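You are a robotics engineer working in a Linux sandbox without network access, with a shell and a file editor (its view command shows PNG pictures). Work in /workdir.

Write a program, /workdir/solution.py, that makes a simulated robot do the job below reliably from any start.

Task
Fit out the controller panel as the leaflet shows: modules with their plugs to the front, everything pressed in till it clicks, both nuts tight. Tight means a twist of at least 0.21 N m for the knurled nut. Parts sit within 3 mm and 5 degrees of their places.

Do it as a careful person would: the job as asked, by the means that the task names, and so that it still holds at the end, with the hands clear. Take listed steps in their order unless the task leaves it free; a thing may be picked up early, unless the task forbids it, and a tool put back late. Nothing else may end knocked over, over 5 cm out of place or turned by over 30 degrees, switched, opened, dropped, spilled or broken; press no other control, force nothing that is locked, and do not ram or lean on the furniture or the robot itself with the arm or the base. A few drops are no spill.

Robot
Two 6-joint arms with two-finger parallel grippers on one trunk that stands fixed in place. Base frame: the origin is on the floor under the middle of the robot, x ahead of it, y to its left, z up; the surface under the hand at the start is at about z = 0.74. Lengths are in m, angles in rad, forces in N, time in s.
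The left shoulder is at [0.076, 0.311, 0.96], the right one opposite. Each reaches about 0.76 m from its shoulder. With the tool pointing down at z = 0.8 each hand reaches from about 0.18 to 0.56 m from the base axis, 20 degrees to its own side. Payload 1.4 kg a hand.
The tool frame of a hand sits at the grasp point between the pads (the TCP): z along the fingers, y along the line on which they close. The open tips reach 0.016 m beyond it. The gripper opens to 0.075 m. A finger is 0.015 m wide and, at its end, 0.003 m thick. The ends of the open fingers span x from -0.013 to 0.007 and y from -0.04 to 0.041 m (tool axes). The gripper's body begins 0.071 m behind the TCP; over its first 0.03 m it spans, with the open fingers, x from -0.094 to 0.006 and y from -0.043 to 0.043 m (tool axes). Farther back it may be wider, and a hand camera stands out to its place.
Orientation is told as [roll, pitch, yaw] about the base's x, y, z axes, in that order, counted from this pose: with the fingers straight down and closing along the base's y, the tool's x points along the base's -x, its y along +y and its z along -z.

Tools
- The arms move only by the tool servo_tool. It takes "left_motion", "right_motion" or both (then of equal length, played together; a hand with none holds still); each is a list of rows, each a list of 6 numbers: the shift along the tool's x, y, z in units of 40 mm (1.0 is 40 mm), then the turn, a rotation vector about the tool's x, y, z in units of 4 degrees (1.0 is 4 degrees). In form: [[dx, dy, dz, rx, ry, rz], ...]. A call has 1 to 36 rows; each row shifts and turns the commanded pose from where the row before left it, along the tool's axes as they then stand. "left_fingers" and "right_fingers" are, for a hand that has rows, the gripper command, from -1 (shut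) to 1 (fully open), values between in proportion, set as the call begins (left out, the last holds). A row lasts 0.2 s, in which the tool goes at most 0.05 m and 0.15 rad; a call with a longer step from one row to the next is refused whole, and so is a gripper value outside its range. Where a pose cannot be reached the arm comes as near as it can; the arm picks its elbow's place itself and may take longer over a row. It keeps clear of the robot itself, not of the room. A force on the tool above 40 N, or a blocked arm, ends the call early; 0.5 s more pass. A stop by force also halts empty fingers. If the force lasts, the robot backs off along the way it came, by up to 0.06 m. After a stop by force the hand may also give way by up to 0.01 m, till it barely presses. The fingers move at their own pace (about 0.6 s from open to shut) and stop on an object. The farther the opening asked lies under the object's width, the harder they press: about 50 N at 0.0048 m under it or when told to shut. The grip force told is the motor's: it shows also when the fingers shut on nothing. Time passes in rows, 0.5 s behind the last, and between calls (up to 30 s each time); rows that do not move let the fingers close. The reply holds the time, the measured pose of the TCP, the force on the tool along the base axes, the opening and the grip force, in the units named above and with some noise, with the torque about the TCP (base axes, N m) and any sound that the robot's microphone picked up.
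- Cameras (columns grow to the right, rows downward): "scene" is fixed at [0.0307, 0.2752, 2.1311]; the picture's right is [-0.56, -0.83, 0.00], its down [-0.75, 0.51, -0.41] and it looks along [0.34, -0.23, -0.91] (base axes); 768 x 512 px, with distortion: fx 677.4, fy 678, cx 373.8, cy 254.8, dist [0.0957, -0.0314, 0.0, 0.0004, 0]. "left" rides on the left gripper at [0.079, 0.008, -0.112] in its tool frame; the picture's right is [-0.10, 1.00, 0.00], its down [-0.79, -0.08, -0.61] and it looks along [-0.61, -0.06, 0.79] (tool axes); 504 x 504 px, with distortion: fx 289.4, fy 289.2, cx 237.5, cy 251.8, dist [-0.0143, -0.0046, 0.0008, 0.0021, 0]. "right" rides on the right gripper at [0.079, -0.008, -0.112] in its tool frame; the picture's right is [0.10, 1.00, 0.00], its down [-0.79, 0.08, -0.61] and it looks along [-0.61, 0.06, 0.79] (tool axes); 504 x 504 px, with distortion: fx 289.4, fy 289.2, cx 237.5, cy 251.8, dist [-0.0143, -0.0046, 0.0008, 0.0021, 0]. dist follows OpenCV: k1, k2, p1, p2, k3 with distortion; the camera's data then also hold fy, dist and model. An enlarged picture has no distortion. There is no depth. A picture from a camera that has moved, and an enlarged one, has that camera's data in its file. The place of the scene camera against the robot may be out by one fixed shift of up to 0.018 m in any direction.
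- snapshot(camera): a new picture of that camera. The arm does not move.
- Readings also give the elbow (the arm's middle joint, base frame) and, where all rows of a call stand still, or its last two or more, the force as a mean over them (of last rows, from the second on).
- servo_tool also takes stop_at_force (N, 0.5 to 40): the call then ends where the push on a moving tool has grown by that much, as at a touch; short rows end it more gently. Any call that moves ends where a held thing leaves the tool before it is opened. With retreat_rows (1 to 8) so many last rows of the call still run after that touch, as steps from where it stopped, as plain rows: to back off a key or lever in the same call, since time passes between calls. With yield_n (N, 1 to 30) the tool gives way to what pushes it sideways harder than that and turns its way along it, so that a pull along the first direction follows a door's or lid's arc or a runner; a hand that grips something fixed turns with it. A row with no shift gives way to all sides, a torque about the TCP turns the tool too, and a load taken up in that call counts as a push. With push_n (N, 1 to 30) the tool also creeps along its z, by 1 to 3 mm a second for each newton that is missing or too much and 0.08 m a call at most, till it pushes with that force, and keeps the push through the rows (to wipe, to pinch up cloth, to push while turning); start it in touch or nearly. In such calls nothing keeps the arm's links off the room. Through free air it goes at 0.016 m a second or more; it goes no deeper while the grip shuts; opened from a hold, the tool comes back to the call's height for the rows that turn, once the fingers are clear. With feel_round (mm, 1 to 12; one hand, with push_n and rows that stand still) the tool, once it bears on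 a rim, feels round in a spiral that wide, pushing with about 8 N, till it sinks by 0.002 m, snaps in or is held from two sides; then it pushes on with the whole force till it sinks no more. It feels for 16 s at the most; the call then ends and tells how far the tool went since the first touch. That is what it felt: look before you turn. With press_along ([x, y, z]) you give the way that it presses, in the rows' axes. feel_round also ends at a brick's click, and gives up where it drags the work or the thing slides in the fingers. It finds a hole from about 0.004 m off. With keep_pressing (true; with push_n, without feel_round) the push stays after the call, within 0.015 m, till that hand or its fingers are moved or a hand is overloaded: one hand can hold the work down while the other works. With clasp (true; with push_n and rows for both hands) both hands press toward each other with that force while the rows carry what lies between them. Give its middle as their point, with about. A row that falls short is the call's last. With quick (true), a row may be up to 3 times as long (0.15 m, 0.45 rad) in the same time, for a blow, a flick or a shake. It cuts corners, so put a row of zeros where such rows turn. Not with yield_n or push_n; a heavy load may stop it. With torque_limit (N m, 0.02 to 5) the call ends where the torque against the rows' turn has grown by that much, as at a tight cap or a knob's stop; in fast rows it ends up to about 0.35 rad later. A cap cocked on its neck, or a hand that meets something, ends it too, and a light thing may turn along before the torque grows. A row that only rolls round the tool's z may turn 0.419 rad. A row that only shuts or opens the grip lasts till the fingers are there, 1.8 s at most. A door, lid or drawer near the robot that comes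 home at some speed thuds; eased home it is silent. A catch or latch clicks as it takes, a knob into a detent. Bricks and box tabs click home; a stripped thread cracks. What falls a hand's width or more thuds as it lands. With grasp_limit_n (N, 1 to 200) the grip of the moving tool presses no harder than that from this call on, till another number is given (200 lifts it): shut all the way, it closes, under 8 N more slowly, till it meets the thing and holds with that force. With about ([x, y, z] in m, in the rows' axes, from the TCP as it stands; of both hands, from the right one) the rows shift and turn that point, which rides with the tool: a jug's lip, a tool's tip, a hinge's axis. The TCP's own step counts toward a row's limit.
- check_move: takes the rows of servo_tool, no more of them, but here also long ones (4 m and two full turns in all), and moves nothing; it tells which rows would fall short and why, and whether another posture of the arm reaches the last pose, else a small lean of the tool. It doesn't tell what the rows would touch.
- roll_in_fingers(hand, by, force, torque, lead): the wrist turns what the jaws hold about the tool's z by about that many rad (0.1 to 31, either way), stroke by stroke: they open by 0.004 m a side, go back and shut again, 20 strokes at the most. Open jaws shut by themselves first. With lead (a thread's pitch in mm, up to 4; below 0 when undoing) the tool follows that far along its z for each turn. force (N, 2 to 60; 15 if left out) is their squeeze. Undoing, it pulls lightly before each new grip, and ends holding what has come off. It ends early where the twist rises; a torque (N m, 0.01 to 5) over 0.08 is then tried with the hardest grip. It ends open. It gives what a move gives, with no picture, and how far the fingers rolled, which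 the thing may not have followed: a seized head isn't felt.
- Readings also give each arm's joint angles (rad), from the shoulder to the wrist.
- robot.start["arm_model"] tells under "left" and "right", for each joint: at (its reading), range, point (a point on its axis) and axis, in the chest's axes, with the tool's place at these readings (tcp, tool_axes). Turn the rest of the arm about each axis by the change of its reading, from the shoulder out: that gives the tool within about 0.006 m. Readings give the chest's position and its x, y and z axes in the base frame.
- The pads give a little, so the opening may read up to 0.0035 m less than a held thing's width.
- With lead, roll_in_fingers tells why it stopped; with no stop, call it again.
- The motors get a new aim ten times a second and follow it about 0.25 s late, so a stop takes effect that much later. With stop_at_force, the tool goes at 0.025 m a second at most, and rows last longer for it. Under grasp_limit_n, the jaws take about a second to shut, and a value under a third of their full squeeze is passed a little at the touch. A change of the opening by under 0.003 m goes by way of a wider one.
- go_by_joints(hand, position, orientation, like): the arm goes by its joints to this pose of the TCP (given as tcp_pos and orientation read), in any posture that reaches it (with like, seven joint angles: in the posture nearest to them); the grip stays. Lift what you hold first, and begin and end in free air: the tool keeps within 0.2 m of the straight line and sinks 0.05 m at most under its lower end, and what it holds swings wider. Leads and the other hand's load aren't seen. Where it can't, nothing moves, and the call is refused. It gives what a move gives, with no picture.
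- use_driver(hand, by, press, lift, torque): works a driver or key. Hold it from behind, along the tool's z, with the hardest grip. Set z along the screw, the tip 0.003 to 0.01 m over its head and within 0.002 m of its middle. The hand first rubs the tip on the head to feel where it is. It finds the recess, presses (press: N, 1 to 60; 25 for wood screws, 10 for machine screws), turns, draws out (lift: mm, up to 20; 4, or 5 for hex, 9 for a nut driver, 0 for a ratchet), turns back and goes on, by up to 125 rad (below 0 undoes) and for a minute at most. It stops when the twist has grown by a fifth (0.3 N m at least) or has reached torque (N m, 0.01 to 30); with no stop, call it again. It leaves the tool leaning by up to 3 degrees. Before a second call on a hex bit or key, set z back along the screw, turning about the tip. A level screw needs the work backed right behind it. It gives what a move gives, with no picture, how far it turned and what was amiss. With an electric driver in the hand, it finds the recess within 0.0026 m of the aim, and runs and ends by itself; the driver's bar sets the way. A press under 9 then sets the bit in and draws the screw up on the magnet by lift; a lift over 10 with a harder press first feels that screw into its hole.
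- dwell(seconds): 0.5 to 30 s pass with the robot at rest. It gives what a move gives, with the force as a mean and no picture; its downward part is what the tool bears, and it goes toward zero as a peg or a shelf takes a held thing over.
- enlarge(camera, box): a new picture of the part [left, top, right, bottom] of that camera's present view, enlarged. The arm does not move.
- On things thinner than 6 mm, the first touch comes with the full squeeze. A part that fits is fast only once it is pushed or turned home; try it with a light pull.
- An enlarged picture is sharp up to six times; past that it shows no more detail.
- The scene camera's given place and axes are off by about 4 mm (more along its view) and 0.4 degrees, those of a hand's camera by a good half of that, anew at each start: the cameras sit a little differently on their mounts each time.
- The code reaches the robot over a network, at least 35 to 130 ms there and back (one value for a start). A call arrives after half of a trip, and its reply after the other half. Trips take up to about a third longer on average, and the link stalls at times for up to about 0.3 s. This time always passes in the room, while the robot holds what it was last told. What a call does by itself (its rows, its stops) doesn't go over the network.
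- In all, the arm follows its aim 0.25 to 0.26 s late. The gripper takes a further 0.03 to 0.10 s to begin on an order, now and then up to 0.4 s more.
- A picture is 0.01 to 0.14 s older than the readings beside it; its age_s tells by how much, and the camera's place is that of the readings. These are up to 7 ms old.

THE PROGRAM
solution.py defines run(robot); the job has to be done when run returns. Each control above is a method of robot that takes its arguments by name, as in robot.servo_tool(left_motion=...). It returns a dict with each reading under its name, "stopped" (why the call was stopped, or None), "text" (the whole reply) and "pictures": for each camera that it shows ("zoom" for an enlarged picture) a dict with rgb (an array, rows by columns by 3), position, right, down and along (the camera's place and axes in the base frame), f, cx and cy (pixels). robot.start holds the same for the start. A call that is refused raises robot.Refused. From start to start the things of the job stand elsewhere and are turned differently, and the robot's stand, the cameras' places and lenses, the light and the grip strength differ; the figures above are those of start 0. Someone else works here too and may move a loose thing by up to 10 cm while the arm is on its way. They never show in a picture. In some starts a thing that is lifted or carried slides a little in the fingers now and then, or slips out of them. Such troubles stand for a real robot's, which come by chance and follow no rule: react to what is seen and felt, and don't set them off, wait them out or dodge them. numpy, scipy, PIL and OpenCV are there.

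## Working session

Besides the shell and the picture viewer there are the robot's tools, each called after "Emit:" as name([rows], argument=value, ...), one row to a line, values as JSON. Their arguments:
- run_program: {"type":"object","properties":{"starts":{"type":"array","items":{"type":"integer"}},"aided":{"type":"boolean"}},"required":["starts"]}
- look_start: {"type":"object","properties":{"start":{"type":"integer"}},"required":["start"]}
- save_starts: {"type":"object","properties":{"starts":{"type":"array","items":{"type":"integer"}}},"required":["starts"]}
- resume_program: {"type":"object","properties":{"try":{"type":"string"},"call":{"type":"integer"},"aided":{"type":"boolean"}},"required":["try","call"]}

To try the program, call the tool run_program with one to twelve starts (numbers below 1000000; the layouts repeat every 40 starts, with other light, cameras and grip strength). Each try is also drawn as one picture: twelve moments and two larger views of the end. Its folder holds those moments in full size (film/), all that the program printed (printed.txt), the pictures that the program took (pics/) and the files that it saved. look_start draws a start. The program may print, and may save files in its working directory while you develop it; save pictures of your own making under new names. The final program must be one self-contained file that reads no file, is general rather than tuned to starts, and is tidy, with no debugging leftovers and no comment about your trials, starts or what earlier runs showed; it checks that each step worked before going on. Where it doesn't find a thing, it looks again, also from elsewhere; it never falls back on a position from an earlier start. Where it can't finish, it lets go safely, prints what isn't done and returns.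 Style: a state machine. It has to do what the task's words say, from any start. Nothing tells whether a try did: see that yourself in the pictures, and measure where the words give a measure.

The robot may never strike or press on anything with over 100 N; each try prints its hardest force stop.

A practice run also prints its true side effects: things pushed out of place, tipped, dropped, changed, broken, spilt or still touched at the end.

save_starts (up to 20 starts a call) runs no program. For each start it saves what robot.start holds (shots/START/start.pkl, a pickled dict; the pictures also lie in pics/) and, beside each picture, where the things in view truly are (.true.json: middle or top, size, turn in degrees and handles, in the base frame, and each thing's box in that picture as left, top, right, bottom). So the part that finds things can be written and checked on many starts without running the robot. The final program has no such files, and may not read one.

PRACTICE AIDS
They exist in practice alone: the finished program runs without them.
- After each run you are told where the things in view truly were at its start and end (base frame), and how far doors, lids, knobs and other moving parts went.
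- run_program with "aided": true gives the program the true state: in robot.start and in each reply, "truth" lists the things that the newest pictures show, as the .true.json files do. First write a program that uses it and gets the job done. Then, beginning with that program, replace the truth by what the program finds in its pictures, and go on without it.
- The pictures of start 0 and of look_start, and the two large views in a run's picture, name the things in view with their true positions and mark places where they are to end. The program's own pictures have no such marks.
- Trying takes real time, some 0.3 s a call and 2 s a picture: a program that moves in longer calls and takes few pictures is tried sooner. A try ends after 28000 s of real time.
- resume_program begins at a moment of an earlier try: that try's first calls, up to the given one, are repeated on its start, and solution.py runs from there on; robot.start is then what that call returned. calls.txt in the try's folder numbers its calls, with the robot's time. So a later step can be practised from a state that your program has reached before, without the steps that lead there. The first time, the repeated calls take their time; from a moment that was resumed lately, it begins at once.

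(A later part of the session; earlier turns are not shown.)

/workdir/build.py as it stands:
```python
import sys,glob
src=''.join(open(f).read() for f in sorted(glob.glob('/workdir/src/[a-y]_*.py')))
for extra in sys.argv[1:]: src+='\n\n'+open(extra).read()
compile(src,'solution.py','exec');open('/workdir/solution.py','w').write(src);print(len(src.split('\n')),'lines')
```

View /workdir/v/a1.png

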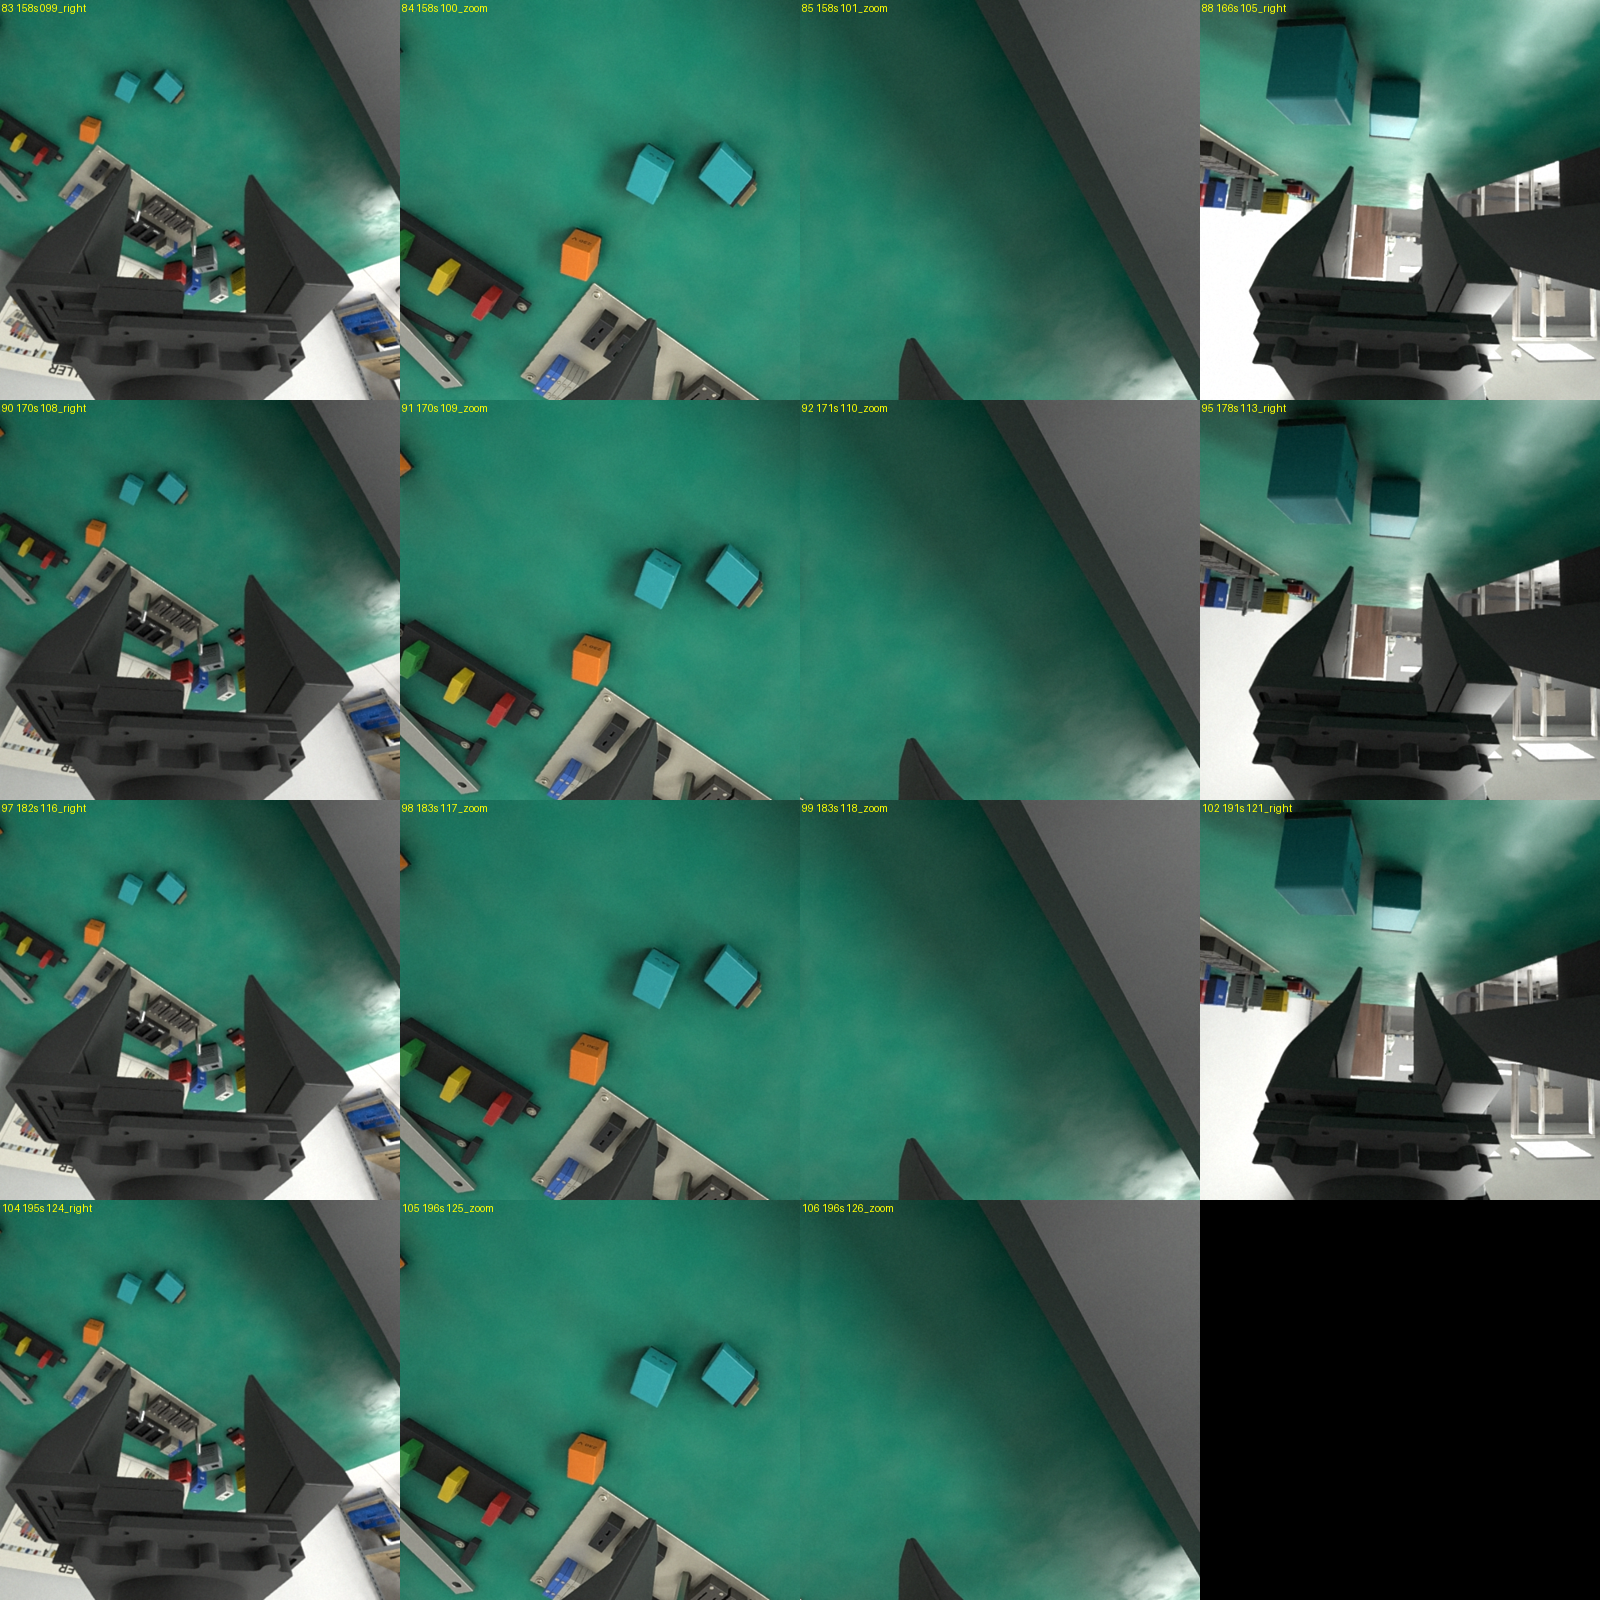

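Emit:
run_program(starts=[1001,1019], aided=true)

```text
start 1001: the program ran to its end; ended at 204 s after 110 calls; force stops 0; side effects: none; picture: runs/039_start1001/film.png
truly, at the start (base frame, m): hold-down bar middle [0.671, -0.246, 0.751], turned -128.0 degrees; power module middle [0.563, 0.234, 0.772], turned -113.0 degrees; processor module middle [0.645, 0.38, 0.772], turned -77.0 degrees; safety module middle [0.564, 0.386, 0.772], turned -81.0 degrees; input module middle [0.665, 0.291, 0.772], turned -71.0 degrees; output module middle [0.672, 0.228, 0.772], turned -113.0 degrees; terminal plug middle [0.48, 0.363, 0.754], turned -90.0 degrees; terminal plug middle [0.48, 0.287, 0.754], turned -90.0 degrees; terminal plug middle [0.48, 0.401, 0.754], turned -90.0 degrees; terminal plug middle [0.48, 0.325, 0.754], turned -90.0 degrees; terminal plug middle [0.48, 0.249, 0.754], turned -90.0 degrees; plug-in relay middle [0.458, -0.147, 0.76], turned -67.0 degrees; plug-in relay middle [0.361, -0.141, 0.76], turned -77.0 degrees; plug-in relay middle [0.43, -0.321, 0.76], turned -114.0 degrees; plug-in relay middle [0.508, -0.332, 0.76], turned -48.0 degrees; blade fuse middle [0.565, -0.225, 0.759], turned -90.0 degrees
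truly, at the end (base frame, m): hold-down bar middle [0.671, -0.246, 0.751], turned -128.0 degrees; power module middle [0.563, 0.234, 0.772], turned -113.0 degrees; input module middle [0.665, 0.291, 0.772], turned -71.0 degrees; output module middle [0.672, 0.228, 0.772], turned -113.0 degrees; terminal plug middle [0.48, 0.287, 0.754], turned -90.0 degrees; terminal plug middle [0.48, 0.325, 0.754], turned -90.0 degrees; terminal plug middle [0.48, 0.249, 0.754], turned -90.0 degrees; plug-in relay middle [0.458, -0.147, 0.76], turned -67.0 degrees; plug-in relay middle [0.361, -0.141, 0.76], turned -77.0 degrees; plug-in relay middle [0.43, -0.321, 0.76], turned -114.0 degrees; plug-in relay middle [0.527, 0.066, 0.774], turned -90.0 degrees; blade fuse middle [0.565, -0.225, 0.759], turned -90.0 degrees; blade fuse middle [0.565, -0.263, 0.759], turned -90.0 degrees; blade fuse middle [0.565, -0.187, 0.759], turned -90.0 degrees; knurled nut middle [0.561, -0.355, 0.747], turned -90.0 degrees; knurled nut middle [0.673, -0.374, 0.747], turned -120.0 degrees
The panel is fitted out.

start 1019: the program ran to its end; ended at 207 s after 121 calls; force stops 0; side effects: none; picture: runs/039_start1019/film.png
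truly, at the start (base frame, m): hold-down bar middle [0.708, -0.222, 0.744], turned -94.0 degrees; power module middle [0.551, 0.241, 0.772], turned -89.0 degrees; processor module middle [0.653, 0.38, 0.772], turned -97.0 degrees; safety module middle [0.694, 0.311, 0.772], turned -72.0 degrees; input module middle [0.657, 0.248, 0.772], turned -68.0 degrees; output module middle [0.592, 0.32, 0.772], turned -92.0 degrees; terminal plug middle [0.48, 0.363, 0.754], turned -90.0 degrees; terminal plug middle [0.48, 0.287, 0.754], turned -90.0 degrees; terminal plug middle [0.48, 0.401, 0.754], turned -90.0 degrees; terminal plug middle [0.48, 0.325, 0.754], turned -90.0 degrees; terminal plug middle [0.48, 0.249, 0.754], turned -90.0 degrees; plug-in relay middle [0.353, -0.053, 0.76], turned -97.0 degrees; plug-in relay middle [0.465, -0.209, 0.76], turned -131.0 degrees; plug-in relay middle [0.408, -0.284, 0.76], turned -109.0 degrees; plug-in relay middle [0.396, -0.332, 0.76], turned -84.0 degrees; blade fuse middle [0.565, -0.225, 0.759], turned -90.0 degrees
truly, at the end (base frame, m): hold-down bar middle [0.708, -0.222, 0.744], turned -94.0 degrees; power module middle [0.551, 0.241, 0.772], turned -89.0 degrees; processor module middle [0.653, 0.38, 0.772], turned -97.0 degrees; safety module middle [0.694, 0.311, 0.772], turned -72.0 degrees; input module middle [0.657, 0.248, 0.772], turned -68.0 degrees; output module middle [0.592, 0.32, 0.772], turned -92.0 degrees; terminal plug middle [0.48, 0.363, 0.754], turned -90.0 degrees; terminal plug middle [0.48, 0.287, 0.754], turned -90.0 degrees; terminal plug middle [0.48, 0.401, 0.754], turned -90.0 degrees; terminal plug middle [0.48, 0.325, 0.754], turned -90.0 degrees; terminal plug middle [0.48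, 0.249, 0.754], turned -90.0 degrees; plug-in relay middle [0.353, -0.053, 0.76], turned -97.0 degrees; plug-in relay middle [0.527, 0.066, 0.774], turned 90.0 degrees; plug-in relay middle [0.408, -0.284, 0.76], turned -109.0 degrees; plug-in relay middle [0.396, -0.332, 0.76], turned -84.0 degrees; blade fuse middle [0.565, -0.225, 0.759], turned -90.0 degrees
dev time limit
```

```bash
cd /workdir; python build.py; awk '/== set_down/{f=1} f' runs/039_start1001/log.txt | grep -E "teal|glide|TROUBLE|Trace|opening" | grep -v "== choose\|== plan" | cut -c1-150 | tail -n +4 | head -36
```

```text
2908 lines
[85 158s]    search teal relay 0.93 v0/1 33 [322. -82. 740.] up [  0.  -0. 100.] L1.02
[85 158s]     teal relay [322. -82. 740.  -0.  -0.   5.]
[85 158s]     teal relay left lean 20 from 5 to 2 tip [-4.  0. 20.] skew 0 seat dz 0 cost 0.0
[85 158s] == approach teal relay
[89 172s]    fit#20 teal relay 0.91/48 d [-4.8 -2.5  2.4 -0.5 -0.1  0.4] prior [6.7 7.2 4.  1.2 1.1 2.7] post [0.8 0.5 1.1 0.7 0.8 1.1] 0.0s
[89 172s] == pick teal relay
[90 174s]     glide [ 0.5  0.1 -0.8 -0.1 -0.1 -0.1] F [ 0.6 -0.2  0.9]
[91 174s]    fit#21 teal relay 0.99/159 d [ 0.1 -0.2  0.7 -0.  -0.8 -0. ] prior [4.5 4.6 1.7 0.9 0.9 1.5] post [0.2 0.2 0.2 0.2 0.3 0.3] 0.0s
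[92 176s]     glide [ 0.3 -0.1  0.1  0.   0.2  0. ] F [-0.3 -0.6  0.8]
[94 179s]     glide [-0.4  0.9 -2.6  0.2  0.  -0.1] F [ 1.3 -2.3 -2.7]
[95 179s]    fit#22 teal relay 0.99/141 d [ 1.2  0.2 -0.2  0.3 -0.6  0.1] prior [3.  0.7 3.  0.7 3.  0.7] post [0.3 0.1 0.2 0.2 0.3 0.4] 0.0s
[95 179s]     opening 20.9 hold vs plan [ 1.3  0.3 -0.3  0.3 -0.6  0.1]
[95 179s] == carry teal relay
[95 179s]     teal relay left lean 19 to 2 tip [-5. -0. 20.] skew 0 seat dz 0 cost 0.0
[95 179s] == hover teal relay
[98 185s]    fit#23 teal relay 0.88/47 d [-0.   0.   0.4 -0.1  1.6 -0. ] prior [2.  0.6 2.  0.7 2.  0.7] post [0.8 0.2 0.7 0.5 1.1 0.7] 0.0s
[100 187s]    fit#26 teal relay 0.97/127 d [-0.6  0.1  0.7 -0.1 -0.3 -0.1] prior [1.  0.6 1.  0.7 1.  0.7] post [0.3 0.1 0.2 0.2 0.3 0.5] 0.0s
[100 187s] == land teal relay
[102 190s]    fit#28 teal relay 0.95/140 d [-0.1  0.1  0.1  0.1 -0.1 -0.1] prior [1.  0.6 1.  0.7 1.  0.7] post [0.3 0.1 0.2 0.2 0.3 0.4] 0.0s
[102 190s] == push teal relay
[104 193s]    fit#30 teal relay 0.96/140 d [-0.   0.1  0.   0.1  0.  -0. ] prior [1.  0.6 1.  0.7 1.  0.7] post [0.3 0.1 0.2 0.2 0.3 0.4] 0.0s
[104 193s] == let_go teal relay
[107 197s] == check teal relay
[108 197s]    fit#32 teal relay 1.00/144 d [ 0.3 -0.   0.   0.2 -1.4 -0. ] prior [1. 1. 3. 2. 2. 2.] post [0.2 0.2 0.3 0.3 0.3 0.3] 0.0s
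[108 197s] == fitted teal relay
[108 197s] == finish teal relay
```

```bash
cd /workdir; cp final_037.py solution.py; python -c "import solution; print(callable(solution.run))"; grep -c _LOG solution.py; wc -l solution.py
```

```text
True
0
2907 solution.py
```

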